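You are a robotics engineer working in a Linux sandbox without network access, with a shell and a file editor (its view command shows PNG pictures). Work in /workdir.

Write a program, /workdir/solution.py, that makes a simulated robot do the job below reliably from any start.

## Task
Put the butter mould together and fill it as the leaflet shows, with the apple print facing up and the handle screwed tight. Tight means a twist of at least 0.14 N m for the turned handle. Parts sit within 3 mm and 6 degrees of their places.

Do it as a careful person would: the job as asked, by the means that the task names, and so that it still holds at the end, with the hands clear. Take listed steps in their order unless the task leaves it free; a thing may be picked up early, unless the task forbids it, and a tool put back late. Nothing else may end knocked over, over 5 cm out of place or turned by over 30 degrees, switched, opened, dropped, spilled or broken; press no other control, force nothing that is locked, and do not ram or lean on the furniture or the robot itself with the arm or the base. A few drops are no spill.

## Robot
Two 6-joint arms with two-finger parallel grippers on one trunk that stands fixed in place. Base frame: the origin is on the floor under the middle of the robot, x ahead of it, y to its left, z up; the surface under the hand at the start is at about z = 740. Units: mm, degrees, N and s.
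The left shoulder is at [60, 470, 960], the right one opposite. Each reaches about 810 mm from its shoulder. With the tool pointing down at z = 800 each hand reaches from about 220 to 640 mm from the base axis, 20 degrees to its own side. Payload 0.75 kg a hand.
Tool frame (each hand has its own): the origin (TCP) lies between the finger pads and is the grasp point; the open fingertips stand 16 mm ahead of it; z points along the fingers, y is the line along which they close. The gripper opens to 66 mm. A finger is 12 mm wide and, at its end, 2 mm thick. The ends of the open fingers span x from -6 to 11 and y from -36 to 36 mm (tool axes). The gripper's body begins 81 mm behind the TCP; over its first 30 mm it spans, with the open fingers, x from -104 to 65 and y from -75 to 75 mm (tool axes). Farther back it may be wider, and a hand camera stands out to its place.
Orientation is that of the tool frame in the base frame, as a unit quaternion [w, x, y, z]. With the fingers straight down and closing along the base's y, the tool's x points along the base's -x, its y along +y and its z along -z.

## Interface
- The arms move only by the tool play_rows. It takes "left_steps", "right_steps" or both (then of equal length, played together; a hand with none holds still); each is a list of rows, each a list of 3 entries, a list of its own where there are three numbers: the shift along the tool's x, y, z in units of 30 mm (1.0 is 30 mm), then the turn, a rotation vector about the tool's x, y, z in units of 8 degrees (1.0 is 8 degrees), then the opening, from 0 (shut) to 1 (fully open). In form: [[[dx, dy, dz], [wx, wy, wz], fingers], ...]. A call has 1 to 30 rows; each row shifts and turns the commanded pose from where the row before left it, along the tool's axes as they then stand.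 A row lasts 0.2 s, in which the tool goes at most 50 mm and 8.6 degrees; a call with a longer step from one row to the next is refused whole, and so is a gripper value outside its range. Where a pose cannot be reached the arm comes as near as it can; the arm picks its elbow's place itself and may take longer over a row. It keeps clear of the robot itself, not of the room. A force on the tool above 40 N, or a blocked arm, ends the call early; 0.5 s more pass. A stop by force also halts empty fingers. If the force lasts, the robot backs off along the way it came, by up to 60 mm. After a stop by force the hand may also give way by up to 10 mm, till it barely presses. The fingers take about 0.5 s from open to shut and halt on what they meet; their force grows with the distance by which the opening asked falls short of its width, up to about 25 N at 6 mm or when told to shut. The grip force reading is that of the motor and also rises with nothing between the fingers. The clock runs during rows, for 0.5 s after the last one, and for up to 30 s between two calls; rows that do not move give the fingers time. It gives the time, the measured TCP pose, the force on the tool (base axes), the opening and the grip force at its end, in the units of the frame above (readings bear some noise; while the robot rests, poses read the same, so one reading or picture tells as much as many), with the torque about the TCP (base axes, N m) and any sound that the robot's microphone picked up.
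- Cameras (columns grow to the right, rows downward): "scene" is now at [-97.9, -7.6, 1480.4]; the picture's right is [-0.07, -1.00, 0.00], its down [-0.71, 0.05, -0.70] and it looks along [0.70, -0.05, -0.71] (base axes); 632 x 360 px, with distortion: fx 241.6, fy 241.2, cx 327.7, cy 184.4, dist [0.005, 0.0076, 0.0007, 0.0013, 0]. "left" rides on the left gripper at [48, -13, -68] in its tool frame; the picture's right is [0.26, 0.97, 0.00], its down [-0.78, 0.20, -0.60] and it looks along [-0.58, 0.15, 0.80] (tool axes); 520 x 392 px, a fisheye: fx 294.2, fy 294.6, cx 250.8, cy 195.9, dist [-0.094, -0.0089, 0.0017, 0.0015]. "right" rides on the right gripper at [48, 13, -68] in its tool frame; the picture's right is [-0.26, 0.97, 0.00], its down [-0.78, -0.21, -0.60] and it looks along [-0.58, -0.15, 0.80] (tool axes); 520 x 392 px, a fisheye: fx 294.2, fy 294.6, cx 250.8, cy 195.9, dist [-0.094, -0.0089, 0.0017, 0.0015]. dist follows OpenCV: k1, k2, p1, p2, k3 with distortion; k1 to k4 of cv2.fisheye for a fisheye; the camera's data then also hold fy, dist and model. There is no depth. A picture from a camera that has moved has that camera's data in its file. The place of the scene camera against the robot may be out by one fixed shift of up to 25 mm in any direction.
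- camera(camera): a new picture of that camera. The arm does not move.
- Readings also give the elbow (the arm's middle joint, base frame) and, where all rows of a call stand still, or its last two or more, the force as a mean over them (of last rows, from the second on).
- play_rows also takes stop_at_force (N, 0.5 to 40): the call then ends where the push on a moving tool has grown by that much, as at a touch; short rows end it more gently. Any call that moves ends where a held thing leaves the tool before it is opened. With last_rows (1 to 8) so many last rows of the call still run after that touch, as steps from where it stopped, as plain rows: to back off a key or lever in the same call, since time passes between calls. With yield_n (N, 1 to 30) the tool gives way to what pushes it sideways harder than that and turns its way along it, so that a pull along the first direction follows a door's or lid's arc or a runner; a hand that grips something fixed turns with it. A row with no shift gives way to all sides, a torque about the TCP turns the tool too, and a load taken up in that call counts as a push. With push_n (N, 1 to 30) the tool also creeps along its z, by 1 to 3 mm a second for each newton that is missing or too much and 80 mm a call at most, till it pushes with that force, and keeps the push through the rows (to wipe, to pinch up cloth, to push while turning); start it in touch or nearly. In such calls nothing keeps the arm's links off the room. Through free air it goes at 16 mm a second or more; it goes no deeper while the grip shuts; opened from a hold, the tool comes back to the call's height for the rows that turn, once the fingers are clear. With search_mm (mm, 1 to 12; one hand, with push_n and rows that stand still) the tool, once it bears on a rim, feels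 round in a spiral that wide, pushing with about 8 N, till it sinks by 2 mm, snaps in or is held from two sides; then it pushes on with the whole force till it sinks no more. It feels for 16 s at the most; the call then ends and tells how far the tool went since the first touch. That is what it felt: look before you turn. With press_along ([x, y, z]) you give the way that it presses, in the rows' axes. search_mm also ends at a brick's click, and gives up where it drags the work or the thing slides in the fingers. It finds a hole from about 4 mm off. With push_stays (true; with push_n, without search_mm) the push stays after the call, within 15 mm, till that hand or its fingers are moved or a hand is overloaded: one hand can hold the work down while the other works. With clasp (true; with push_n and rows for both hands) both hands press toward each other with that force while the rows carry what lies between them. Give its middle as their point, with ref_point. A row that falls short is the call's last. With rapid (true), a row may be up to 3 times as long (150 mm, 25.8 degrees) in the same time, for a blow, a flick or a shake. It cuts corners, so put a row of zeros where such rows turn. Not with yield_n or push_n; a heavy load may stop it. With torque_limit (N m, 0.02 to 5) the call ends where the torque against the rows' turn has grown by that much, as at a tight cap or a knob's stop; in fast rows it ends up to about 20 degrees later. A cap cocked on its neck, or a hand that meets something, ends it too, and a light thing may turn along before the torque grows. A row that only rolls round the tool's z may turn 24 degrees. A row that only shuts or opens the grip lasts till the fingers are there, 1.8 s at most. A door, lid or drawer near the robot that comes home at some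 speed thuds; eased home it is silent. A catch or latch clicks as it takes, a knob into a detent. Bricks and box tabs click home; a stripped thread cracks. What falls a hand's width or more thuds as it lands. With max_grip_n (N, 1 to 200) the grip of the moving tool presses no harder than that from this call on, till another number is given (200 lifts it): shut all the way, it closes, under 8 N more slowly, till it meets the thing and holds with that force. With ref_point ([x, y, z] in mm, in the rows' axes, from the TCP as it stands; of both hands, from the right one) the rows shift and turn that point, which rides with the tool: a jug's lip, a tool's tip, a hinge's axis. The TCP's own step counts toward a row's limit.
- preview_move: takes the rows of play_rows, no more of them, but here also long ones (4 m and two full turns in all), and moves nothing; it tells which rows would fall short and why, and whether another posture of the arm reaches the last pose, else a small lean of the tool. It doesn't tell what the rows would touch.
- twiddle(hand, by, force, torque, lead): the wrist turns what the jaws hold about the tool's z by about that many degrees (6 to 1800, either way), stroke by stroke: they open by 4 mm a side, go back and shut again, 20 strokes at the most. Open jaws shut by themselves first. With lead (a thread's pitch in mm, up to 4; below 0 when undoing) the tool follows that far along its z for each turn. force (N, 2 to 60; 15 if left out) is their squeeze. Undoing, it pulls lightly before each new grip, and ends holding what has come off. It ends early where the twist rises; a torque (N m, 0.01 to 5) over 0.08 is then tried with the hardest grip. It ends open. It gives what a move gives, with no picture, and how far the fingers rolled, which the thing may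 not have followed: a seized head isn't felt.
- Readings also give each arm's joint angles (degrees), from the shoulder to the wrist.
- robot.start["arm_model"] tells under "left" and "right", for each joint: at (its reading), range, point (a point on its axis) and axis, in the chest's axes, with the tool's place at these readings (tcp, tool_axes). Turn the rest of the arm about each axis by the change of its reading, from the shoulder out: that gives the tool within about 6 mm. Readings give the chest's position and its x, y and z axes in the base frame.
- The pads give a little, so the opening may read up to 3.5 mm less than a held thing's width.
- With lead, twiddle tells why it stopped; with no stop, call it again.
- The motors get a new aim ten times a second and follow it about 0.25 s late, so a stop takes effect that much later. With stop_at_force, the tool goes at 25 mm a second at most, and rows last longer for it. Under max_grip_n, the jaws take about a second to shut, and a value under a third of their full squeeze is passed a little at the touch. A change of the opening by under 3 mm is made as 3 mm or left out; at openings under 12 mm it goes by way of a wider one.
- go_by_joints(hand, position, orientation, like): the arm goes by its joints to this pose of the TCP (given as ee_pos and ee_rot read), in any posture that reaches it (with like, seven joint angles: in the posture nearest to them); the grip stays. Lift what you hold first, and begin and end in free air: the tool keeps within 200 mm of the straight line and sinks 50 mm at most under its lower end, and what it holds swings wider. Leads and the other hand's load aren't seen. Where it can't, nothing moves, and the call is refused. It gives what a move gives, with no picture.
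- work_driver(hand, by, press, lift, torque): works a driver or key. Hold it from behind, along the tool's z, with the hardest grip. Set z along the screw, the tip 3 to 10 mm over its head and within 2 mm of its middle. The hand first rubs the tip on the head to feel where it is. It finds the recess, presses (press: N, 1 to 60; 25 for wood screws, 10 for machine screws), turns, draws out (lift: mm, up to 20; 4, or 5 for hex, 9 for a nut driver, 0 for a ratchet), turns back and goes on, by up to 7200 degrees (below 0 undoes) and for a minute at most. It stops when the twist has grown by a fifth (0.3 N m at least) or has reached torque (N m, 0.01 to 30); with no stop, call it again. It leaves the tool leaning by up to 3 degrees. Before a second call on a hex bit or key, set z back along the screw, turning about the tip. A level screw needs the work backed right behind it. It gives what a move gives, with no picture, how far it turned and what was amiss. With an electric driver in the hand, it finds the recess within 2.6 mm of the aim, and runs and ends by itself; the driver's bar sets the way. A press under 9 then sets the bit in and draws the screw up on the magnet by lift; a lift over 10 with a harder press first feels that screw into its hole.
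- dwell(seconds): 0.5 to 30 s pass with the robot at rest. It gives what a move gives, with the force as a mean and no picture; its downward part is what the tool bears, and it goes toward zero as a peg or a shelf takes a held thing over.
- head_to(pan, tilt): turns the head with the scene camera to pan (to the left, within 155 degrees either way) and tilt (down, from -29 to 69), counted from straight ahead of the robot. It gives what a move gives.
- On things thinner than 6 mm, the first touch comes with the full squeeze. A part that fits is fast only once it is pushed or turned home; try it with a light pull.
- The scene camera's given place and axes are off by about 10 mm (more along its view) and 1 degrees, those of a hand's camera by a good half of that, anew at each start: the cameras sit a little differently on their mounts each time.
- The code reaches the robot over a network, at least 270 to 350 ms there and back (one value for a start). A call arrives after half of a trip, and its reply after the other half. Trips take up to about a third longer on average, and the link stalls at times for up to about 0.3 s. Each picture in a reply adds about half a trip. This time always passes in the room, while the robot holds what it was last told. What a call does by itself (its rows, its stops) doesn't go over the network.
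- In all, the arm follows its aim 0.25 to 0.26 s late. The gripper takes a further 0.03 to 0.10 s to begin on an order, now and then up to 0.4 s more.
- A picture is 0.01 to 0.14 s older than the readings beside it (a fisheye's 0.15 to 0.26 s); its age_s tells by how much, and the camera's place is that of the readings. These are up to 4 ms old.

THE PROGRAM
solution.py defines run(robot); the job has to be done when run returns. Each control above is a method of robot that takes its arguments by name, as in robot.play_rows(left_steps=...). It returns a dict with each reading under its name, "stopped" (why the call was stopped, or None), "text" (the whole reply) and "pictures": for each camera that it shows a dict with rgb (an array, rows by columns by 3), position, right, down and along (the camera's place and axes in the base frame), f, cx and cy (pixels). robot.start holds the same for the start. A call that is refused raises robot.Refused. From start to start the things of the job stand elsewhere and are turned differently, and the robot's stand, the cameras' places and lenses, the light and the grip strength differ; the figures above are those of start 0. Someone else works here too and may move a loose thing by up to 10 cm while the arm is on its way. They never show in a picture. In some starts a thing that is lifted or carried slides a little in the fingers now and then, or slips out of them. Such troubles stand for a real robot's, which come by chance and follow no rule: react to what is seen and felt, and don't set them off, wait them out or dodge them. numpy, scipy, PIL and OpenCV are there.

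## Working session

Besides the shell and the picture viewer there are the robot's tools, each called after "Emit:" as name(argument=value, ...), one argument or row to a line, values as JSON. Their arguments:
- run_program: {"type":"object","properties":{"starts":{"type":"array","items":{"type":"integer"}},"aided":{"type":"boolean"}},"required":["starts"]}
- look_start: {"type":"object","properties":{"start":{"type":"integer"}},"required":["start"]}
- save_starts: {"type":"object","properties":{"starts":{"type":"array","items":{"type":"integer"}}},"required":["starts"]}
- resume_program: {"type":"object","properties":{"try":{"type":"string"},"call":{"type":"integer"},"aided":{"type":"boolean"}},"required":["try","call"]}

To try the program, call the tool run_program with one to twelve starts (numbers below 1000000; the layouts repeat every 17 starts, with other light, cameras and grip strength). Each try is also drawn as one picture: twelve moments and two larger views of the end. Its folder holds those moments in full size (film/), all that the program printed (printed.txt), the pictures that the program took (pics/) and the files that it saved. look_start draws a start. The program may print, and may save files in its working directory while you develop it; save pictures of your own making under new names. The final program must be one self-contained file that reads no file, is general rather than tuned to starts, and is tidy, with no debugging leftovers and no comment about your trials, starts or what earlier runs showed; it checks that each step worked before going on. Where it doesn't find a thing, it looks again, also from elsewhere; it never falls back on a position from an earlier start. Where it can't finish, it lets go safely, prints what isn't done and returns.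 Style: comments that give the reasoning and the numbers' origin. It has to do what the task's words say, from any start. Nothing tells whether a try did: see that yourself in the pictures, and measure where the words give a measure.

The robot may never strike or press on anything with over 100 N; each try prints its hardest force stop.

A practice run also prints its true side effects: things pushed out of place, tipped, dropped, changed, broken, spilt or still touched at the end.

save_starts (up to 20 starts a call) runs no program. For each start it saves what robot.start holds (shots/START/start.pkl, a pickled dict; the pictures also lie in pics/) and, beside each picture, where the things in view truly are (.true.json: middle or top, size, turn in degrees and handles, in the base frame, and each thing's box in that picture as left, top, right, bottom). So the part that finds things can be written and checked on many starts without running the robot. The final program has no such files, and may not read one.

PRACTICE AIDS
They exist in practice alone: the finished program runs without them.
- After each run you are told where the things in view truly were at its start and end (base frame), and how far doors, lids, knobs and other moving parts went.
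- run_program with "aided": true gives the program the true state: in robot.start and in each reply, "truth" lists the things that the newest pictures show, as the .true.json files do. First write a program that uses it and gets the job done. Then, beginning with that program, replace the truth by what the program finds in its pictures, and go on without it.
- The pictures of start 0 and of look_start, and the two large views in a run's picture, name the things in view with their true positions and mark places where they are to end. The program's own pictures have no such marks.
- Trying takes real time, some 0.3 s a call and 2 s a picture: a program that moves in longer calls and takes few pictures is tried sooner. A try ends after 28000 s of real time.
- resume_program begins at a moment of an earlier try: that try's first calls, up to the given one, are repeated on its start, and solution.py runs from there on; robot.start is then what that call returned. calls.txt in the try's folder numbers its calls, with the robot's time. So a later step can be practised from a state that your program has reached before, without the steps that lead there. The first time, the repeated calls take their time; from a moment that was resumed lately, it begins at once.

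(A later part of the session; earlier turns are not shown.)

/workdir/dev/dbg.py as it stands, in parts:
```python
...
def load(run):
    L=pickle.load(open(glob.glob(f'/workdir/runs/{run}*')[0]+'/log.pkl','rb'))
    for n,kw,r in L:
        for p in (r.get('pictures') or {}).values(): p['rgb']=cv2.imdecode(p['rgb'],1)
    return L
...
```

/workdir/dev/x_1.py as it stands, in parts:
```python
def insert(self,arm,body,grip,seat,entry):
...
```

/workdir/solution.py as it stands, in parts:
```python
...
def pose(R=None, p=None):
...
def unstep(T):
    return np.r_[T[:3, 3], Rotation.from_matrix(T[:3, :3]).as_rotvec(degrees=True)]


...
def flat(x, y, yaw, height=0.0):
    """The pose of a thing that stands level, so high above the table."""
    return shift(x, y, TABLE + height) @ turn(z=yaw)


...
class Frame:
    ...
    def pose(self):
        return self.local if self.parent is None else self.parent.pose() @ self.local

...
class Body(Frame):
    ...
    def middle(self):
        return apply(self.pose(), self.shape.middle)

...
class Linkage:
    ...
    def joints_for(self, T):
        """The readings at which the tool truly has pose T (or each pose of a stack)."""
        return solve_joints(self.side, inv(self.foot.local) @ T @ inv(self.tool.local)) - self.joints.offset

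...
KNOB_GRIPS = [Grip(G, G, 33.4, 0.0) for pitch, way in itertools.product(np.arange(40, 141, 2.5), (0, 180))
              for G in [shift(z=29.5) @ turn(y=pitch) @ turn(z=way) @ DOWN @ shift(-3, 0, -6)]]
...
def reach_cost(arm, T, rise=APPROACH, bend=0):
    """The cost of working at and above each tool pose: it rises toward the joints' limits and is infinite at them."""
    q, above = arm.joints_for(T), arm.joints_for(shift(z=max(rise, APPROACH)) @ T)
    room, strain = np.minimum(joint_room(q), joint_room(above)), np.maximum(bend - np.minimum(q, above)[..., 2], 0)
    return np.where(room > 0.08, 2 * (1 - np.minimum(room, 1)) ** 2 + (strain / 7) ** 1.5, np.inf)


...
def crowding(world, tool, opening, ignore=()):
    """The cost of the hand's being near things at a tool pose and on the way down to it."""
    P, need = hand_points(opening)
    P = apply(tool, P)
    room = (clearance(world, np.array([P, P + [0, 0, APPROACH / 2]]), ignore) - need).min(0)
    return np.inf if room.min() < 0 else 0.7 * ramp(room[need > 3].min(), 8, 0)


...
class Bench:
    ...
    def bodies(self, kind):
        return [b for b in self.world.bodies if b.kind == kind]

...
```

```bash
cd /workdir; cat src/a_geometry.py src/g_plan.py; cat dev/x_4.py dev/note.py dev/rec.py dev/b.sh dev/n.sh
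```

```text
import collections
import contextlib
import functools
import itertools
import re

import cv2
import numpy as np
from scipy.spatial.transform import Rotation

TABLE = 740.0  # height of the work top; all lengths are in mm, all angles in degrees


class Trouble(Exception):
    """A step could not be done as planned."""


# ------------------------------------------------------------------ geometry

def pose(R=None, p=None):
    T = np.eye(4)
    if R is not None:
        T[:3, :3] = R
    if p is not None:
        T[:3, 3] = p
    return T


def inv(T):
    return np.linalg.inv(T)


def turn(x=0.0, y=0.0, z=0.0):
    """The pose turned by the rotation vector (x, y, z)."""
    return pose(cv2.Rodrigues(np.radians([x, y, z], dtype=float))[0])


def shift(x=0.0, y=0.0, z=0.0):
    return pose(None, (x, y, z))


def step(v):
    """The pose given by three shifts and a rotation vector."""
    return shift(*v[:3]) @ turn(*v[3:])


def unstep(T):
    return np.r_[T[:3, 3], Rotation.from_matrix(T[:3, :3]).as_rotvec(degrees=True)]


def apply(T, P):
    return np.asarray(P, float) @ T[:3, :3].T + T[:3, 3]


def adjoint(T):
    """Takes a small step in the axes of T to the same step in the axes that T is given in."""
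    R, A = T[:3, :3], np.zeros((6, 6))
    A[:3, :3] = A[3:, 3:] = R
    A[:3, 3:] = np.radians(np.cross(T[:3, 3], R.T).T)
    return A


def unit(v):
    return v / (np.linalg.norm(v, axis=-1, keepdims=True) + 1e-12)


def heading(v):
    return float(np.degrees(np.arctan2(v[1], v[0])))


def wrap(angle):
    return (angle + 180.0) % 360.0 - 180.0


def flat(x, y, yaw, height=0.0):
    """The pose of a thing that stands level, so high above the table."""
    return shift(x, y, TABLE + height) @ turn(z=yaw)


def ramp(value, low, high):
    return np.clip((value - low) / (high - low), 0.0, 1.0)


DOWN = turn(y=180)  # the tool pointing down, its camera on the side of -x

# ---------------------------------------------------------------- kinematics
# Link lengths and joint ranges are those of robot.start["arm_model"]. The left arm mirrors
# the right one in the signs of its readings only, so both use the same formulae here.

SHOULDER = {"left": np.array([60.0, 470.0, 960.0]), "right": np.array([60.0, -470.0, 960.0])}
UPPER_ARM, FOREARM, WRIST_TO_TCP, ELBOW_KINK = 305.85, 300.0, 199.73, 11.227
# Inside the ranges, and clear of the straight elbow and the straight wrist.
JOINT_LOW = np.array([-150.0, -90.0, 20.0, -120.0, 12.0, -172.0])
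JOINT_HIGH = np.array([150.0, 69.5, 160.0, 120.0, 124.0, 172.0])
JOINT_MARGIN = np.array([30.0, 15.0, 35.0, 30.0, 25.0, 25.0])  # nearer to a limit than this, work gets awkward


def chain(side, q):
    """The tool's pose, and a point and the direction of each joint's axis."""
    waist = shift(*SHOULDER[side]) @ turn(z=q[0])
    elbow = waist @ turn(y=q[1] + ELBOW_KINK) @ shift(z=UPPER_ARM)
    wrist = elbow @ turn(y=q[2] - ELBOW_KINK) @ shift(z=FOREARM) @ turn(z=q[3])
    tool = wrist @ turn(y=q[4]) @ turn(z=q[5]) @ shift(z=WRIST_TO_TCP)
    points = np.array([T[:3, 3] for T in (waist, waist, elbow, wrist, wrist, wrist)])
    axes = np.array([waist[:3, 2], waist[:3, 1], waist[:3, 1], wrist[:3, 2], wrist[:3, 1], tool[:3, 2]])
    return tool, points, axes


def solve_joints(side, T):
    """Joint angles (elbow up) for one tool pose or a stack of them; too far gives a straight elbow."""
    R = T[..., :3, :3]
    w = T[..., :3, 3] - WRIST_TO_TCP * R[..., 2] - SHOULDER[side]
    waist = np.arctan2(w[..., 1], w[..., 0])
    bend = np.arccos(np.clip(((w * w).sum(-1) - UPPER_ARM ** 2 - FOREARM ** 2) / (2 * UPPER_ARM * FOREARM), -1, 1))
    lean = (np.arctan2(np.hypot(w[..., 0], w[..., 1]), w[..., 2])
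            - np.arctan2(FOREARM * np.sin(bend), UPPER_ARM + FOREARM * np.cos(bend)))
    x, y, z = np.moveaxis(R, (-2, -1), (0, 1))  # the tool's axes are turned back into the forearm's
    x, y = np.cos(waist) * x + np.sin(waist) * y, np.cos(waist) * y - np.sin(waist) * x
    x, z = np.cos(lean + bend) * x - np.sin(lean + bend) * z, np.cos(lean + bend) * z + np.sin(lean + bend) * x
    q = np.stack([waist, lean, bend, np.arctan2(y[2], x[2]), np.arccos(np.clip(z[2], -1, 1)), np.arctan2(z[1], -z[0])], -1)
    return np.degrees(q) + [0, -ELBOW_KINK, ELBOW_KINK, 0, 0, 0]


def joint_room(q):
    """How far the tightest joint is from its limit, in margins; below zero the pose is out of reach."""
    return (np.minimum(q - JOINT_LOW, JOINT_HIGH - q) / JOINT_MARGIN).min(-1)


# ------------------------------------------------------------------ planning

@functools.lru_cache(maxsize=64)
def hand_points(width):
    """Points over the hand in tool axes, and the room that each needs: none at the tips, more farther back."""
    fingers = [np.linspace(c[i], c[i + 1], n).reshape(-1, 3) for c in Fingers(width).corners for i, n in ((0, 9), (1, 4))]
    body = [(x, y, z) for x in np.linspace(-104, 65, 9) for y in np.linspace(-75, 75, 8) for z in (-81, -130)
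            if z == -81 or x in (-104, 65) or abs(y) == 75]
    camera = [(x, y, z) for x, z in ((45, -66), (66, -54), (78, -73)) for y in (-35, -12, 12, 35)]
    P = np.vstack([*fingers, body, camera])
    return P, np.minimum(0.06 * np.linalg.norm(P[:, ::2] - [3.5, 16], axis=1), 6.0)


HAND = Shape("dark", [(-104, 78, -78, 78, -230, -54), (-25, 22, -65, 65, -54, 16)])  # a hand as an obstacle to the other


def clearance(world, P, ignore=()):
    """How far each point is from the table, from what stands on it, and from the robot's trunk and shoulders."""
    x, y, z = np.moveaxis(P, -1, 0)
    room = np.min([z - TABLE - world.relief[cells(P)], np.maximum(x - 175, z - 832), np.hypot(x - 60, abs(y) - 470) - 115], 0)
    for body in world.bodies:
        if body not in ignore:
            near = np.linalg.norm(P - body.middle(), axis=-1) < body.shape.radius + np.minimum(room, 40)
            room[near] = np.minimum(room[near], body.shape.distance(apply(inv(body.pose()), P[near])))
    return room


def gaps(body, poses, others, free=True):
    """Seen from above, how far the body and its riders keep from the others, and within a map's free cells, at each of the poses."""
    free = np.full(GRID.shape[:2], free, np.uint8)
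    for other in others:
        if not other.rides_on(body):
            cv2.fillConvexPoly(free, cv2.convexHull(np.int32(cells(apply(other.pose(), other.shape.points))[::-1]).T.copy()), 0)
    room = CELL * cv2.distanceTransform(free, cv2.DIST_L2, 3).clip(0, 50)
    P = np.vstack([apply(inv(body.pose()) @ b.pose(), np.vstack([b.shape.points[::3], b.shape.skin[::3]])) for b in body.group()])
    return room[cells(P @ poses[:, :3, :3].transpose(0, 2, 1) + poses[:, None, :3, 3])].min(1)


def leaning(x, y, z, azimuth, lean):
    """The tool pose whose fingertips reach down to a point, leaning toward an azimuth with the camera underneath."""
    return shift(x, y, z + 5 * abs(np.sin(np.radians(lean)))) @ turn(z=azimuth) @ turn(y=-lean) @ DOWN @ shift(-3.5, 0, -16)


class Grip:
    """One way to pinch a part: the tool's pose in the part's axes before the fingers shut, and after.

    bend is the elbow's angle under which the part's weight begins to read as an overload.
    """

    def __init__(self, before, after, width, cost, skew=0, bend=0):
        self.before, self.after, self.width, self.cost, self.skew, self.bend = before, after, width, cost, skew, bend

    def gape(self, body):
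        """The opening with which to come down."""
        return self.width and min(self.width + 16 + 0.8 * abs(self.skew) + 2.2 * abs(body.lean), 66.0)


def pinches(top, depth, azimuth, width, offsets=(0,), skews=(0,), cost=0.0, roll=0, bend=0, centre=(0, 0)):
    """Grips that go so deep under the top and close across the azimuth. The offsets from the centre
    count away from the hand's camera; the first is the best.

    The pads stay flat on the part however the hand leans about the closing line, and leaning outward
    adds up to 120 mm of reach. A part may also be met askew or rolled: it turns as the fingers shut.
    """
    grips = []
    for offset, way, lean, skew in itertools.product(offsets, (azimuth, azimuth + 180), range(-30, 51, 5), skews):
        place = shift(*centre, top - depth) @ turn(z=way) @ shift(offset)
        G = leaning(0.5 * depth * np.tan(np.radians(lean)), 0, 0, 0, lean)
        price = cost + abs(offset - offsets[0]) / 30 + (lean / 35) ** 2 + abs(skew) / 25 + 0.5 * bool(skew)
        grips.append(Grip(place @ turn(z=skew) @ turn(x=roll) @ G, place @ G, width, price, skew, bend))
    return grips


def pinches_round(xs, top, depth, width, cost):
    """Grips from all sides, for pegs; without a width, the shut fingers are set on the places."""
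    return [g for x in xs for azimuth in range(0, 180, 15) for g in pinches(top, depth, azimuth, width, cost=cost, centre=(x, 0))]


def pinches_lying(a, b, cost):
    """Grips on the lying handle, squarely between two points (z, radius) on opposite sides of its outline."""
    pairs = [apply(LYING, [(0, s * a[1], a[0]), (0, -s * b[1], b[0])])[:, :2] for s in (1, -1)[:1 + bool(a[1])]]
    return [Grip(inv(LYING) @ g.before, inv(LYING) @ g.after, g.width, g.cost) for A, B in pairs
            for g in pinches(LYING[2, 3] + 7, 14, heading(A - B) + 90, np.linalg.norm(A - B), cost=cost, centre=(A + B) / 2)]


# Across the handle's knob, at any pitch between the hand and the handle's axis: these can stand it up.
KNOB_GRIPS = [Grip(G, G, 33.4, 0.0) for pitch, way in itertools.product(np.arange(40, 141, 2.5), (0, 180))
              for G in [shift(z=29.5) @ turn(y=pitch) @ turn(z=way) @ DOWN @ shift(-3, 0, -6)]]
SCREWING_GRIPS = [Grip(G, G, 33.4, 0.0) for way in range(0, 360, 15) for G in [shift(z=29.5) @ turn(z=way) @ DOWN]]
# Grips that carry a part. The base is taken by the ridge between its slots. Sides and clamps are
# taken off their middle, so that the camera has a groove or an end in view and can tell if they slide.
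GRIPS = {
    "base": pinches(23.5, 7.5, 0, 58, (0, -20, 20), bend=65),
    "print": pinches(12, 9.5, 0, 57, (0, -20, 20, -35, 35))
    + [g for roll in (-4, 4) for g in pinches(12, 8.5, 0, 57, (0, -20, 20, -35, 35), cost=1.5, roll=roll)],
    "side": pinches(76, 28, 0, 12, (-24, -36, -14), (0, -12, 12)),
    "end": pinches(66, 22, 90, 10, (0, -10)) + pinches(66, 14, 90, 10, (0, -10), (0, -15, 15), 0.5),
    "clamp": pinches(37, 10.5, 90, 10, (-16, -31), (0, -15, 15, -30, 30, -45, 45)),
    "butter": pinches(44, 12, 0, 54, (0, -12, 12), bend=45),
    "press": pinches(16, 8, 0, 56.5, (0, -20, 20)) + pinches_round([0], 30, 11, 7.5, 1.5),
    "handle": KNOB_GRIPS + pinches_lying((42, 0), (0, 0), 0.5),
}
# Holds that are good enough for sliding a thing along the table. The print board can be hooked by a hole.
SLIDING_GRIPS = {
    **GRIPS,
    "base": pinches(23.5, 7.5, 0, 58, (0, -20, 20, -60, 60, -78, 78)) + pinches_round([-39, 39], 33, 7, 7.5, 2.5),
    "print": GRIPS["print"] + pinches_round([-39, 39], 12.8, 0, 0, 1.3),
    "end": GRIPS["end"] + pinches(66, 14, 90, 10, (0, -10), (-25, 25), 0.5),
    "handle": GRIPS["handle"] + pinches_lying((36.9, 16.7), (22.4, 16.7), 1.0) + pinches_lying((36.9, 16.7), (0, 12.8), 1.5),
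}
APPROACH = 45.0  # a grip or a seat is come to from this far above


def reach_cost(arm, T, rise=APPROACH, bend=0):
    """The cost of working at and above each tool pose: it rises toward the joints' limits and is infinite at them."""
    q, above = arm.joints_for(T), arm.joints_for(shift(z=max(rise, APPROACH)) @ T)
    room, strain = np.minimum(joint_room(q), joint_room(above)), np.maximum(bend - np.minimum(q, above)[..., 2], 0)
    return np.where(room > 0.08, 2 * (1 - np.minimum(room, 1)) ** 2 + (strain / 7) ** 1.5, np.inf)


@contextlib.contextmanager
def supposing(body, T):
    """Plan as though the body, and all that rides on it, stood at T."""
    local = body.local
    body.set_pose(T)
    yield
    body.local = local


def crowding(world, tool, opening, ignore=()):
    """The cost of the hand's being near things at a tool pose and on the way down to it."""
    P, need = hand_points(opening)
    P = apply(tool, P)
    room = (clearance(world, np.array([P, P + [0, 0, APPROACH / 2]]), ignore) - need).min(0)
    return np.inf if room.min() < 0 else 0.7 * ramp(room[need > 3].min(), 8, 0)


def best_transfer(world, body, grips, goals, goal_cost=0.0, rise=APPROACH):
    """The cheapest (cost, arm, grip, goal's number) that takes the body from where it is to one of the goals."""
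    start, goals, bend = body.upright(), np.reshape(goals, (-1, 4, 4)), grips[0].bend
    before, after, cost = (np.array([getattr(g, name) for g in grips]) for name in ("before", "after", "cost"))
    costs = np.full((2, len(goals), len(grips)), np.inf)
    for arm, table in zip(world.arms, costs):
        here = cost + reach_cost(arm, start @ before, APPROACH, bend)
        able = np.isfinite(here)
        table[:, able] = here[able] + reach_cost(arm, goals[:, None] @ after[able], rise, bend) + np.reshape(goal_cost, (-1, 1))
    best, crowd, tries = (np.inf, None, None, None), {}, 1500
    for a, k, i in zip(*np.unravel_index(np.argsort(costs, axis=None), costs.shape)):
        if costs[a, k, i] >= best[0] or not tries:
            break
        if i not in crowd:
            crowd[i] = crowding(world, start @ before[i], grips[i].gape(body))
        if costs[a, k, i] + crowd[i] < best[0]:
            tries -= 1
            with supposing(body, goals[k]):
                total = costs[a, k, i] + crowd[i] + crowding(world, goals[k] @ after[i], grips[i].width and grips[i].width + 5)
            if total < best[0]:
                best = total, world.arms[a], grips[i], k
    return best


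def onward_cost(arms, grips, starts, goals, rise=APPROACH):
    """For each of the starts, the cost of the best transfer to one of the goals, by reach alone."""
    before, after, cost = (np.array([getattr(g, name) for g in grips]) for name in ("before", "after", "cost"))
    best = np.full(len(starts), np.inf)
    for arm in arms:
        there = cost + reach_cost(arm, goals[:, None] @ after, rise, grips[0].bend).min(0)
        for i in np.argsort(there)[:min(np.isfinite(there).sum(), 150)]:
            best = np.minimum(best, there[i] + reach_cost(arm, starts @ before[i], APPROACH, grips[0].bend))
    return best


def within_reach(arm, T, back):
    """The joints for pose T, drawn back toward the shoulder by so much (to no nearer than 420 mm), and
    as much more as it takes."""
    inward = (SHOULDER[arm.side] - T[:3, 3]) * [1, 1, 0]
    back = np.clip(np.linalg.norm(inward) - 420, 0, back)
    q = arm.joints_for(np.array([shift(*unit(inward) * d) @ T for d in np.arange(back, back + 200, 8)]))
    return q[np.argmax(joint_room(q) > 0.05)]


def route(arm, goal):
    """Joint corners of the lowest way to the goal's joints on which the hand and its load keep clear."""
    def room(points):
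        return np.minimum(clearance(arm.world, points, load), HAND.distance(apply(inv(arm.other.pose()), points))) - need

    P, need = hand_points(max(arm.opening, arm.width))
    load = arm.tool.group()
    for body in load:
        P = np.vstack([P, apply(inv(arm.pose()) @ body.pose(), body.shape.points[::2])])
    need, ends, best = np.pad(need, (0, len(P) - len(need))), (arm.pose(), arm.pose_at(goal)), (-np.inf, None)
    for back, rise in itertools.product((0, 130), (0, 25, 50, 80, 110, 150, 190)):
        lifts = [max(min(U[2, 3] for U in ends) + rise - T[2, 3], 0) for T in ends]
        corners = [within_reach(arm, shift(z=lift) @ T, back) for T, lift in zip(ends, lifts) if lift > 5 or back] + [goal]
        path = np.vstack([np.linspace(a, b, int(np.abs(b - a).max() / 2) + 2)[1:] for a, b in zip([arm.q, *corners], corners)])
        cloud = np.array([apply(arm.pose_at(q), P) for q in path])
        # Each point keeps 18 mm, except that it may come and go from wherever it begins and ends.
        allowed = [room(apply(T, P)) - 3 + 0.25 * np.linalg.norm(cloud - apply(T, P), axis=-1) for T in ends]
        spare = (room(cloud) - np.minimum(np.minimum(*allowed), 18)).min()
        if spare >= 0:
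            return corners
        best = max(best, (spare, corners), key=lambda option: option[0])
    if best[0] < -10:
        raise Trouble(f"no clear way for the {arm.side} arm")
    return best[1]


def viewpoint(arm, point, distance, swing=0):
    """Joints that put a point in the free upper half of the camera's picture, the hand swung by about so much."""
    azimuth = heading(point - SHOULDER[arm.side]) + swing
    direction = unit(np.array([-0.38, -0.008 * arm.camera.local[1, 3], 0.92]))
    options = np.array(list(itertools.product(range(-90, 91, 15), range(-20, 31, 10), range(0, 151, 30))))
    T = np.array([shift(*point) @ turn(z=azimuth + a) @ turn(y=-10 - b) @ DOWN
                  @ shift(*-arm.camera.local[:3, 3] - (distance + c) * direction) for a, b, c in options])
    cost = reach_cost(arm, T) + ((options / [40, 25, 60]) ** 2).sum(1) + ramp(arm.joints_for(T)[:, 2], 125, 150) * 3
    for i in np.argsort(cost)[:np.isfinite(cost).sum()]:
        if clearance(arm.world, apply(T[i], hand_points(arm.width)[0])).min() > 35:
            return arm.joints_for(T[i])
    raise Trouble(f"the {arm.side} hand finds no place to look from")


RESUME=None
def checkpoint(J):
    if not hasattr(J.robot,"_r") or type(J.robot._r).__name__=="Fake": return
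    W=J.world;r=J.robot;J.robot=None
    for a in J.arms: a.robot=None;a.reply={k:v for k,v in a.reply.items() if k!='pictures'}
    class P(_pickle.Pickler):
        def persistent_id(s,o):
            if isinstance(o,type) and o.__name__ in globals() and globals()[o.__name__] is o: return ('g',o.__name__)
            if isinstance(o,Shape): return ('s',[k for k,v in SHAPES.items() if v is o][0])
    P(open(f'ck{len(r.log)-1+OFFSET}.pkl','wb')).dump(J)
    J.robot=r
    for a in J.arms: a.robot=r
OFFSET=0
def restore(robot,path):
    global OFFSET
    class U(_pickle.Unpickler):
        def persistent_load(s,i): return globals()[i[1]] if i[0]=='g' else SHAPES[i[1]]
    J=U(open(path,'rb')).load();J.robot=robot;OFFSET=int(path.split('ck')[-1][:-4])
    for a in J.arms: a.robot=robot
    return J
_run=run;_Job=Job
def run(robot):
    global ROBOT
    ROBOT=robot=Recorder(robot)
    if RESUME:
        J=restore(robot,RESUME);J.survey0=J.survey
        def first(*a): del J.survey,J.calibrate,J.survey0
        J.survey=first;J.calibrate=lambda:None
        _Job.__init__=lambda s,r:None;_Job.__new__=lambda c,*a:J
    try: _run(robot)
    except SystemExit: note('END')
    finally: robot.dump()
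np.set_printoptions(suppress=True,linewidth=170,precision=1)
def _f(x):
    if isinstance(x,(float,np.floating)): return round(float(x),2)
    if isinstance(x,dict): return ' '.join(f'{k}:{_f(v)}' for k,v in x.items())
    if isinstance(x,tuple): return ' '.join(str(_f(v)) for v in x)
    if isinstance(x,np.ndarray): return '['+' '.join(f'{v:.1f}' for v in x.ravel())+']'
    return x
ROBOT=None
def note(*a):
    line=' '.join(str(v) for v in [f'[{len(ROBOT.log)-1+globals().get("OFFSET",0) if ROBOT else 0}]',*[_f(x) for x in a]])
    real=ROBOT is not None and type(ROBOT._r).__name__!="Fake"
    if real: open('notes.txt','a').write(line+'\n')
    if not real or str(a[0]).isupper(): print(line[:150])
import pickle as _pickle
class Recorder:
    def __init__(s,robot):
        s._r=robot;s.start=robot.start;s.Refused=robot.Refused;s.log=[('start',{},dict(robot.start))];s.truth=robot.start.get('truth')
    def __getattr__(s,name):
        f=getattr(s._r,name)
        def g(**kw):
            r=f(**kw);s.log.append((name,kw,dict(r)))
            if r.get('truth'): s.truth=r['truth']
            return r
        return g
    def dump(s):
        out=[]
        for n,kw,r in s.log:
            r=dict(r)
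            if r.get('pictures'):
                r['pictures']={k:{**p,'rgb':cv2.imencode('.png',np.asarray(p['rgb']))[1]} for k,p in r['pictures'].items()}
            out.append((n,kw,r))
        _pickle.dump(out,open('log.pkl','wb'))
cd /workdir && python dev/build.py dev/rec.py dev/note.py dev/x_4.py && python -m py_compile solution.py
# notes of a run between two call numbers, without the routine lines
awk -v a=$2 -v b=$3 '{n=substr($1,2)+0} n>=a && n<=b' /workdir/runs/$1*/notes.txt | grep -vE "${4:- (hold|mould) }" | cut -c1-${5:-120}
```

```bash
cd /workdir; ls -la runs/034_start28 | head -40; df -h . | tail -1; free -m; python - <<'E'
import pickle,collections
L=pickle.load(open('runs/034_start28/log.pkl','rb'))
c=collections.Counter((n,tuple(r.get('pictures',{}).keys())) for n,kw,r in L);print(c)
E
sh dev/n.sh 034_start28 380 470
```

```text
total 63072
drwxr-xr-x  4 agent agent     4096 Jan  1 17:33 .
drwxr-xr-x 67 agent agent     4096 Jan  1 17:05 ..
-rw-r--r--  1 agent agent    12006 Jan  1  1970 calls.txt
-rw-r--r--  1 agent agent   502263 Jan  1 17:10 ck108.pkl
-rw-r--r--  1 agent agent   502270 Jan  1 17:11 ck140.pkl
-rw-r--r--  1 agent agent   502270 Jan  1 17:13 ck166.pkl
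-rw-r--r--  1 agent agent   502665 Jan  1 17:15 ck210.pkl
-rw-r--r--  1 agent agent   502666 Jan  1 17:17 ck253.pkl
-rw-r--r--  1 agent agent   502666 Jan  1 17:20 ck294.pkl
-rw-r--r--  1 agent agent   502680 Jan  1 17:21 ck321.pkl
-rw-r--r--  1 agent agent   502671 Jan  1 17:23 ck349.pkl
-rw-r--r--  1 agent agent   502677 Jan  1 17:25 ck377.pkl
-rw-r--r--  1 agent agent   502692 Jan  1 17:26 ck404.pkl
-rw-r--r--  1 agent agent   516613 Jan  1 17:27 ck417.pkl
-rw-r--r--  1 agent agent   516476 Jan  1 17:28 ck434.pkl
-rw-r--r--  1 agent agent   516469 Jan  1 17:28 ck454.pkl
-rw-r--r--  1 agent agent   516476 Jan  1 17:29 ck480.pkl
-rw-r--r--  1 agent agent   516471 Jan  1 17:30 ck490.pkl
-rw-r--r--  1 agent agent   516473 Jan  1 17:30 ck500.pkl
-rw-r--r--  1 agent agent   516475 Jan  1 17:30 ck510.pkl
-rw-r--r--  1 agent agent   516473 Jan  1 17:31 ck520.pkl
-rw-r--r--  1 agent agent   516471 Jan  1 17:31 ck530.pkl
-rw-r--r--  1 agent agent   516474 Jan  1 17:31 ck540.pkl
-rw-r--r--  1 agent agent   516471 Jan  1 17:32 ck550.pkl
-rw-r--r--  1 agent agent   516477 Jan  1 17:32 ck560.pkl
-rw-r--r--  1 agent agent   501853 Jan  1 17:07 ck60.pkl
-rw-r--r--  1 agent agent   502416 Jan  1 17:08 ck78.pkl
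drwxr-xr-x  2 agent agent     4096 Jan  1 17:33 film
-rw-r--r--  1 agent agent  1376915 Jan  1  1970 film.png
-rw-r--r--  1 agent agent 50732411 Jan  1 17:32 log.pkl
-rw-r--r--  1 agent agent    17292 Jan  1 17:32 notes.txt
drwxr-xr-x  2 agent agent    16384 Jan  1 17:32 pics
-rw-r--r--  1 agent agent      708 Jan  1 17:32 printed.txt
-rw-r--r--  1 agent agent   112106 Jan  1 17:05 solution.py
/dev/vda        252G  4.8G   77G   6% /
               total        used        free      shared  buff/cache   available
Mem:            3984         355        3108          13         751        3628
Swap:              0           0           0
Counter({('play_rows', ()): 389, ('camera', ('right',)): 110, ('camera', ('left',)): 63, ('camera', ('scene',)): 2, ('start', ('scene', 'right', 'left')): 1, ('head_to', ()): 1})
[380] confirm press 0.96 [-0.5 -0.2 -0.4 0.1 0.1 -0.1]
[383] confirm press 0.97 [-0.2 -0.2 -0.1 0.1 0.1 -0.0]
[386] at grip [0.0 0.9 1.4 -0.2 0.1 -0.1]
[387] gripped 55.8 32.4
[392] wait [0.8 5.7 44.0 1.8 -0.8 0.9]
[396] hover [-0.6 0.1 23.2 0.2 0.2 0.0]
[399] hover [0.0 -0.0 15.2 0.0 0.0 0.1]
[400] down 6.81 [1.2 0.5 7.3 0.1 -0.2 0.1] [4.2 -6.0 0.1]
[401] end [1.1 0.3 7.2 0.1 -0.3 -0.0]
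[404] seated press 0.94 [1.1 0.1 1.2 -0.3 -0.1 -0.1] [0, 0]
[404] plan handle inf None
[404] nearer handle inf 2.37 carry right [-16.7 50.8 170.3 -99.2 43.6 -99.2] 0
[407] confirm handle 0.0 [0.0 0.0 -0.0 -0.0 -0.0 0.0]
[407] TROUBLE the handle is not where it was
[417] LOST handle
[417] find ['handle'] 0.88 [496.0 -25.6 756.7]
[417] plan handle inf None
[417] nearer handle inf 4.07 carry right [0.0 -3.6 1.3 6.0 0.0 0.0] 0
[419] confirm handle 0.89 [0.7 0.8 1.6 -0.1 -0.0 -0.0]
[423] confirm handle 0.93 [0.3 0.0 -0.3 -0.0 -0.0 0.0]
[424] at grip [-0.0 -1.0 -0.5 0.1 0.1 0.3]
[425] gripped 32.3 33.1
[431] set down [1.1 -1.4 -2.2 -0.3 -0.7 0.2]
[434] confirm handle 0.92 [0.2 2.1 -0.7 -1.0 -0.0 -0.0]
[434] plan handle inf None
[434] nearer handle inf 4.06 carry right [-0.0 -0.8 2.9 1.0 0.0 0.0] 0
[436] confirm handle 0.87 [0.1 -0.1 -0.1 0.0 0.0 -0.0]
[439] confirm handle 0.91 [0.1 0.2 -0.1 0.0 -0.0 0.0]
[440] at grip [0.3 -1.1 -0.7 0.0 -0.0 -0.2]
[441] gripped 32.3 33.3
[451] set down [0.7 -0.9 0.1 -0.0 -0.2 -0.2]
[454] confirm handle 0.88 [0.3 -0.6 -0.5 -0.5 -0.0 0.0]
[454] plan handle inf None
[454] nearer handle inf 4.07 carry right [-0.0 1.5 0.5 0.5 -0.0 0.0] 0
[456] confirm handle 0.88 [0.1 0.0 -0.1 0.1 0.0 -0.0]
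[458] confirm handle 0.95 [0.1 0.3 -0.1 0.0 -0.0 0.0]
[459] at grip [-1.5 -0.4 -1.6 0.3 -0.3 0.2]
[460] gripped 32.4 33.1
[469] set down [1.8 -1.0 -1.0 -0.2 -0.2 0.2]
```

```bash
cd /workdir; cat dev/ov.py dev/raw.py dev/cl2.py dev/ed.py dev/x_6.py dev/build.py; cat dev/x_truth.py
```

```text
"overlays at given calls, replayed from the checkpoint before each: ov.py RUN calls [zoom] [new]"
import sys,re;sys.path.insert(0,'/workdir/dev')
from replay import *
def from_ck(run,ck,stop,patch=None,own=True,quiet=False,L=None):
    d=glob.glob(f'/workdir/runs/{run}*')[0];L=L or load(run)
    src=open(d+'/solution.py' if own else '/workdir/solution.py').read()
    G={};exec(compile(src,'solution.py','exec'),G)
    off=int(re.search(r"RESUME='.*ck(\d+)",open(d+'/solution.py').read()+"RESUME='ck0")[1])
    G['RESUME']=f'{d}/ck{ck}.pkl' if ck else None;F=Fake(L[ck-off:],stop-ck);G['F']=F
    G['Recorder'].dump=lambda s:None
    if quiet: G['note']=lambda *a:None
    P0=G['Picture'].__init__;G['PICS']={}
    def pinit(s,*a,**k): P0(s,*a,**k);s.index=F.i+ck-1;G['PICS']={**dict(list(G['PICS'].items())[-3:]),s.index:s}
    G['Picture'].__init__=pinit
    if patch: patch(G)
    try: G['run'](F)
    except Done: pass
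    return G
def cks(run): return sorted(int(p.split('ck')[-1][:-4]) for p in glob.glob(glob.glob(f'/workdir/runs/{run}*')[0]+'/ck*.pkl'))
if __name__=='__main__':
    run=sys.argv[1];want=[int(a) for a in sys.argv[2].split(',')];z=float(sys.argv[3]) if len(sys.argv)>3 else 1.2;ims=[];L=load(run)
    def patch(G):
        def draw(w):
            if G['PICS']:
                p=G['PICS'][max(G['PICS'])]
                if p.index in mine and not hasattr(p,'done'):
                    p.done=1;im=overlay(w,p,z,mask=False);cv2.putText(im,str(p.index),(5,20),0,.6,(0,255,255),2);ims.append(im)
        p0=G['Arm'].call;G['Arm'].call=lambda s,*a,**k:(draw(s.world),p0(s,*a,**k))[1]
    groups={}
    for w in want: groups.setdefault(max([0]+[c for c in cks(run) if c<w]),[]).append(w)
    for ck,mine in groups.items(): from_ck(run,ck,max(mine)+2,patch,'new' not in sys.argv,'v' not in sys.argv,L)
    montage(ims,min(len(ims),2 if z>0.9 else 3))
from dbg import *
L=load(sys.argv[1]);S=shots(L)
if len(sys.argv)>2: want=[int(a) for a in sys.argv[2].split(',')];S=[s for s in S if s[0] in want]
z=float(sys.argv[3]) if len(sys.argv)>3 else .75
montage([cv2.resize(raw(p,1,i),(int(520*z),int(392*z)),interpolation=cv2.INTER_AREA if z<1 else cv2.INTER_CUBIC) for i,k,p in S],min(len(S),3 if z<.9 else 2))
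"per-call tool positions and forces: cl2.py RUN side lo hi"
import sys,pickle,glob,numpy as np
np.set_printoptions(suppress=True,linewidth=170,precision=1)
a=sys.argv[1:]
while a:
    run,side,lo,hi=a[:4];a=a[4:];L=pickle.load(open(glob.glob(f'/workdir/runs/{run}*')[0]+'/log.pkl','rb'));print(run)
    for i in range(int(lo),int(hi)+1):
        n,kw,r=L[i]
        if n=='camera': print(i,'pic');continue
        print(i,n[:4],len(kw.get(side+'_steps',[])),np.array(r[side+'_ee_pos']),'F',np.array(r[side+'_force']),'w',r[side+'_gripper_width'],np.round(r[side+'_joint angles']).astype(int)[[1,3,5]],(r['stopped'] or '')[:30],r.get('sound','') or '')
def sub(path,a,b,n=1):
    path='/workdir/'+path;s=open(path).read();assert s.count(a)>=1,(path,a);open(path,'w').write(s.replace(a,b,n))
def between(path,a,b,new):
    "replace from the start of a up to the start of b"
    path='/workdir/'+path;s=open(path).read();i=s.index(a);j=s.index(b,i) if b else len(s);open(path,'w').write(s[:i]+new+s[j:])
RESUME='/workdir/runs/031_start19/ck80.pkl'
def keep(arm,q0,d2,d3):
    q=q0+[0,d2,d3,0,0,0];T,P,_=chain(arm.side,q0)
    return solve_joints(arm.side,shift(*(chain(arm.side,q)[1][3]-P[3]))@T)
def pick(self,arm,body,grip):
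    self.reach_for(arm,body,grip);self.shut_on(arm,body,grip);q0=arm.q.copy();note('Q0',q0,unstep(grip.after),arm.bias)
    c0=arm.call
    def call(*a,**k):
        why=c0(*a,**k)
        if why: raise Trouble(why[:20])
    arm.call=call
    def test(name,corners,pace=10):
        try:
            for c in corners:
                arm.sweep([keep(arm,q0,*c)],pace);note('OK',name,c,arm.q-q0,np.array(arm.reply['right_force']),arm.pose()[2,3])
        except Trouble as e: note('STOP',name,c,str(e),arm.q-q0)
        for c in ((arm.q[1]-q0[1]+0.5,0),(0,0)):
            with contextlib.suppress(Trouble): arm.sweep([keep(arm,q0,*c)],6)
    test('both up',[(-6,-3),(-12,-4),(-10,14),(-19,12),(-17,26)])
    test('j2',[(-7,0),(-14,0),(-14,18)])
    test('j2 slow',[(-7,0)],3)
    test('straight',[(-6,-3),(-18,20)])
    test('straight slow',[(-6,-3),(-18,20)],4)
    test('plain',[(-7,3)])
    raise SystemExit
Job.pick=_Job.pick=pick
import glob,sys
parts=sorted(glob.glob('/workdir/src/[a-y]_*.py'))
s=''.join(open(p).read() for p in parts).rstrip()+'\n'
open('/workdir/dev/sol.py','w').write(s+'\n\n'+open('/workdir/dev/note.py').read())
extra=''.join('\n\n'+open(a).read() for a in sys.argv[1:])
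open('/workdir/solution.py','w').write(s+extra)
def run(robot):
    T={}
    for c in ('scene','right','left'):
        r=robot.camera(camera=c)
        for t in r.get('truth') or []: T[t['name'],tuple(np.round(t['centre'],-1))]=t
    b=[t for t in T.values() if t['name']=='mould base'][0]
    B=shift(*b['centre'][:2],740)@turn(z=b['yaw'])
    for t in T.values():
        p=apply(inv(B),t['centre'])
        if np.hypot(*p[:2])<120: print(t['name'],p.round(1),t['size'],np.array(t['foot_top_z'])-740,round(wrap(t['yaw']-b['yaw']),1),t['tilt'])
```

```bash
cd /workdir; sh dev/n.sh 034_start28 469 515; cd dev; python ov.py 034_start28 407,419,434,473,476,483 0.85
```

```text
[469] set down [1.8 -1.0 -1.0 -0.2 -0.2 0.2]
[472] confirm handle 0.0 [0.0 0.0 0.0 0.0 0.0 -0.0]
[472] TROUBLE the handle is not where it was
[480] plan handle inf None
[480] nearer handle inf 4.06 carry right [-0.0 0.7 5.7 -2.3 -0.0 -0.0] 0
[482] confirm handle 0.0 [0.0 0.0 0.0 0.0 -0.0 -0.0]
[482] TROUBLE the handle is not where it was
[490] plan handle inf None
[490] nearer handle inf 4.06 carry right [-0.0 0.6 5.8 -3.1 -0.0 -0.0] 0
[492] confirm handle 0.0 [0.0 0.0 -0.0 -0.0 0.0 -0.0]
[492] TROUBLE the handle is not where it was
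[500] plan handle inf None
[500] nearer handle inf 4.06 carry right [-0.0 0.6 5.8 -2.9 -0.0 -0.0] 0
[502] confirm handle 0.0 [0.0 -0.0 0.0 0.0 -0.0 -0.0]
[502] TROUBLE the handle is not where it was
[510] plan handle inf None
[510] nearer handle inf 4.06 carry right [-0.0 0.5 5.8 -3.5 -0.0 -0.0] 0
[512] confirm handle 0.0 [0.0 0.0 -0.0 -0.0 0.0 0.0]
[512] TROUBLE the handle is not where it was
```

View /workdir/tmp/a.png

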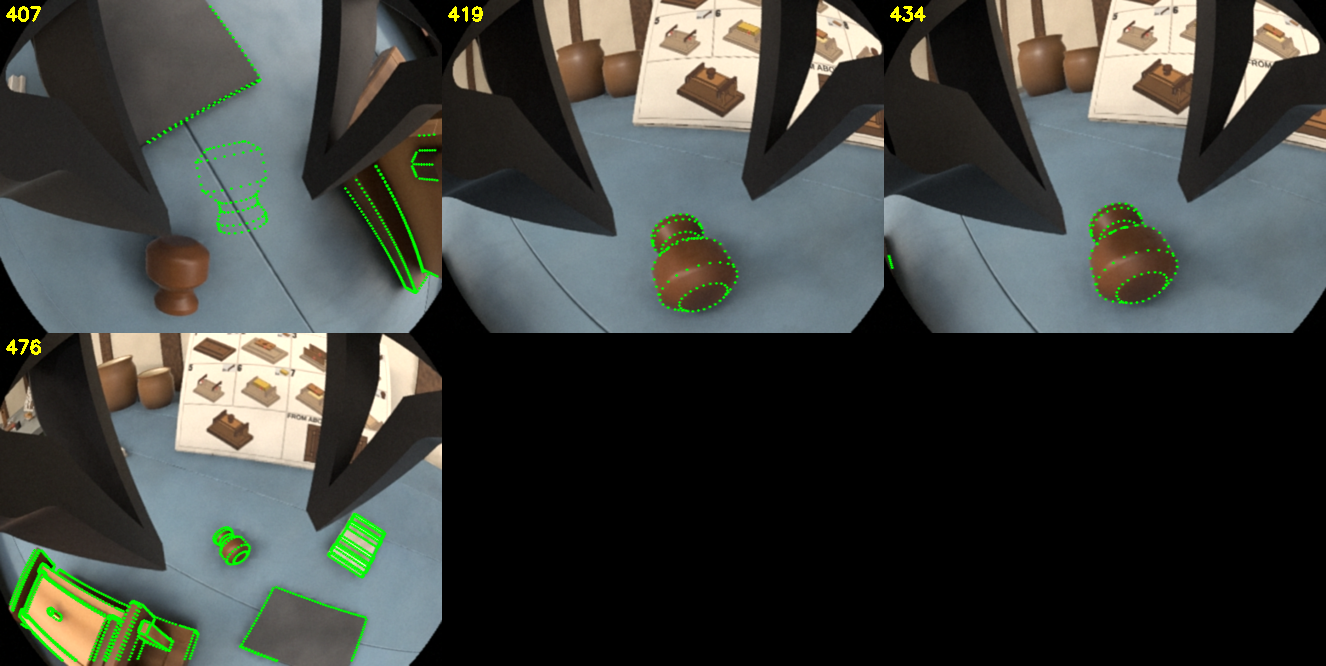

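```bash
cd /workdir/dev; cat > lk.py <<'E'
"load a checkpoint with the current code: from lk import *; G,J=lk(run,ck)"
import sys,glob;sys.path.insert(0,'/workdir/dev')
import numpy as np
def lk(run,ck):
    d=glob.glob(f'/workdir/runs/{run}*')[0];G={};exec(compile(open('/workdir/solution.py').read(),'solution.py','exec'),G)
    return G,G['restore'](None,f'{d}/ck{ck}.pkl')
E
cat > t1.py <<'E'
from lk import *
G,J=lk('034_start28',434);globals().update({k:v for k,v in G.items() if k not in('__name__',)})
for b in J.world.bodies:
    if not b.parent: print(b.kind,b.middle(),unstep(b.pose())[3:])
h=J.bodies('handle')[0];print(h.pose()[:3,2])
for arm in J.arms:
    for g in KNOB_GRIPS[:16]:
        T=h.pose()@g.before
        print(arm.side,unstep(g.before)[3:],reach_cost(arm,T),crowding(J.world,T,50),arm.joints_for(T), 'up crowd',crowding(J.world,flat(400,-250,0)@g.after,38,J.world.bodies))
E
python t1.py; python ov.py 034_start28 472,482 0.85
```

```text
base [299.7  39.  757.1] [ -0.1  -0.  -74.9]
long rack [574.7 359.3 749.4] [-0.   0.  76.8]
short rack [ 589.4 -184.5  749.5] [ 0.1  0.2 75.4]
slate [ 440.9 -161.5  743.5] [ 0.   0.  90.9]
handle [500.5 -27.  756.7] [ 46.  -81.2  46. ]
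[-0.5 -0.9 -0. ]
left [  -0. -140.   -0.] inf inf [ -59.8   83.9   11.5   41.5  107.9 -111.2] up crowd 0.0
left [169.1  -0.  -61.6] inf inf [-60.   84.3  11.5  41.3 107.8  68.3] up crowd 0.0
left [  -0.  -137.5   -0. ] inf inf [ -59.3   83.4   11.5   39.3  107.  -111.3] up crowd 0.0
left [167.8  -0.  -65.2] inf inf [-59.6  83.8  11.5  39.2 106.9  68.3] up crowd 0.0
left [  -0. -135.   -0.] inf 0.5278784723518536 [ -58.9   83.    11.5   37.2  106.  -111.3] up crowd 0.0
left [166.3  -0.  -68.9] inf inf [-59.2  83.3  11.5  37.  106.   68.2] up crowd 0.0
left [  -0.  -132.5   -0. ] inf 0.195747928515119 [ -58.5   82.5   11.5   35.   105.1 -111.3] up crowd 0.403578610410571
left [164.8  -0.  -72.5] inf inf [-58.8  82.8  11.5  34.8 105.   68.3] up crowd 0.0
left [  -0. -130.   -0.] inf 0.0 [ -58.    82.1   11.5   32.8  104.1 -111.2] up crowd inf
left [163.1  -0.  -76.1] inf 0.5609353225821891 [-58.3  82.3  11.5  32.7 104.1  68.3] up crowd 0.0
left [  -0.  -127.5   -0. ] inf 0.0 [ -57.5   81.6   11.5   30.7  103.2 -111.1] up crowd inf
left [161.4  -0.  -79.6] inf 0.03447641599738631 [-57.8  81.9  11.5  30.5 103.1  68.4] up crowd 0.0
left [  -0. -125.   -0.] inf 0.0 [ -57.    81.2   11.5   28.5  102.2 -111. ] up crowd inf
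left [159.7  -0.  -83.1] inf 0.0 [-57.3  81.5  11.5  28.4 102.2  68.6] up crowd 0.11571786825206046
left [  -0.  -122.5   -0. ] inf 0.0 [ -56.4   80.9   11.5   26.3  101.3 -110.8] up crowd inf
left [157.8  -0.  -86.6] inf 0.0 [-56.8  81.1  11.5  26.2 101.3  68.8] up crowd 0.4644228204496471
right [  -0. -140.   -0.] 0.9715526332199699 inf [  39.    50.6   85.1  101.1   20.  -117.5] up crowd 0.0
right [169.1  -0.  -61.6] 0.9609421281854751 inf [ 38.8  50.7  86.1 104.7  20.4  58.6] up crowd 0.0
right [  -0.  -137.5   -0. ] 1.0596023793277212 inf [  39.2   50.4   83.6   86.2   18.8 -102.5] up crowd 0.0
right [167.8  -0.  -65.2] 1.044752606817419 inf [39.  50.5 84.7 90.5 18.9 72.9] up crowd 0.0
right [  -0. -135.   -0.] 1.0690990484570049 0.5278784723518536 [ 39.5  50.4  81.9  69.7  18.7 -85.9] up crowd 0.0
right [166.3  -0.  -68.9] 1.0931919526286389 inf [39.3 50.4 83.1 74.1 18.5 89.3] up crowd 0.0
right [  -0.  -132.5   -0. ] 0.944688809076606 0.195747928515119 [ 39.7  50.6  80.1  54.1  19.8 -70.3] up crowd 0.403578610410571
right [164.8  -0.  -72.5] 1.0034144857804512 inf [ 39.5  50.5  81.4  58.   19.3 105.5] up crowd 0.0
right [  -0. -130.   -0.] 0.7294862758355549 0.0 [ 40.   50.8  78.1  41.3  21.9 -57.5] up crowd inf
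right [163.1  -0.  -76.1] 0.8067383486938584 0.5609353225821891 [ 39.8  50.6  79.5  44.4  21.1 119.2] up crowd 0.0
right [  -0.  -127.5   -0. ] 0.4843714406776978 0.0 [ 40.2  51.2  75.9  31.6  24.7 -47.7] up crowd inf
right [161.4  -0.  -79.6] 0.562953818975993 0.03447641599738631 [ 40.1  50.9  77.5  33.8  23.7 129.8] up crowd 0.0
right [  -0. -125.   -0.] 0.260431484850865 0.0 [ 40.5  51.8  73.5  24.3  28.  -40.4] up crowd inf
right [159.7  -0.  -83.1] 0.3271966259201573 0.0 [ 40.3  51.4  75.2  25.9  26.9 137.8] up crowd 0.11571786825206046
right [  -0.  -122.5   -0. ] 0.09336973392635856 0.0 [ 40.8  52.4  70.9  18.9  31.6 -34.9] up crowd inf
right [157.8  -0.  -86.6] 0.13905568478308655 0.0 [ 40.6  51.9  72.8  20.   30.4 143.7] up crowd 0.4644228204496471
```

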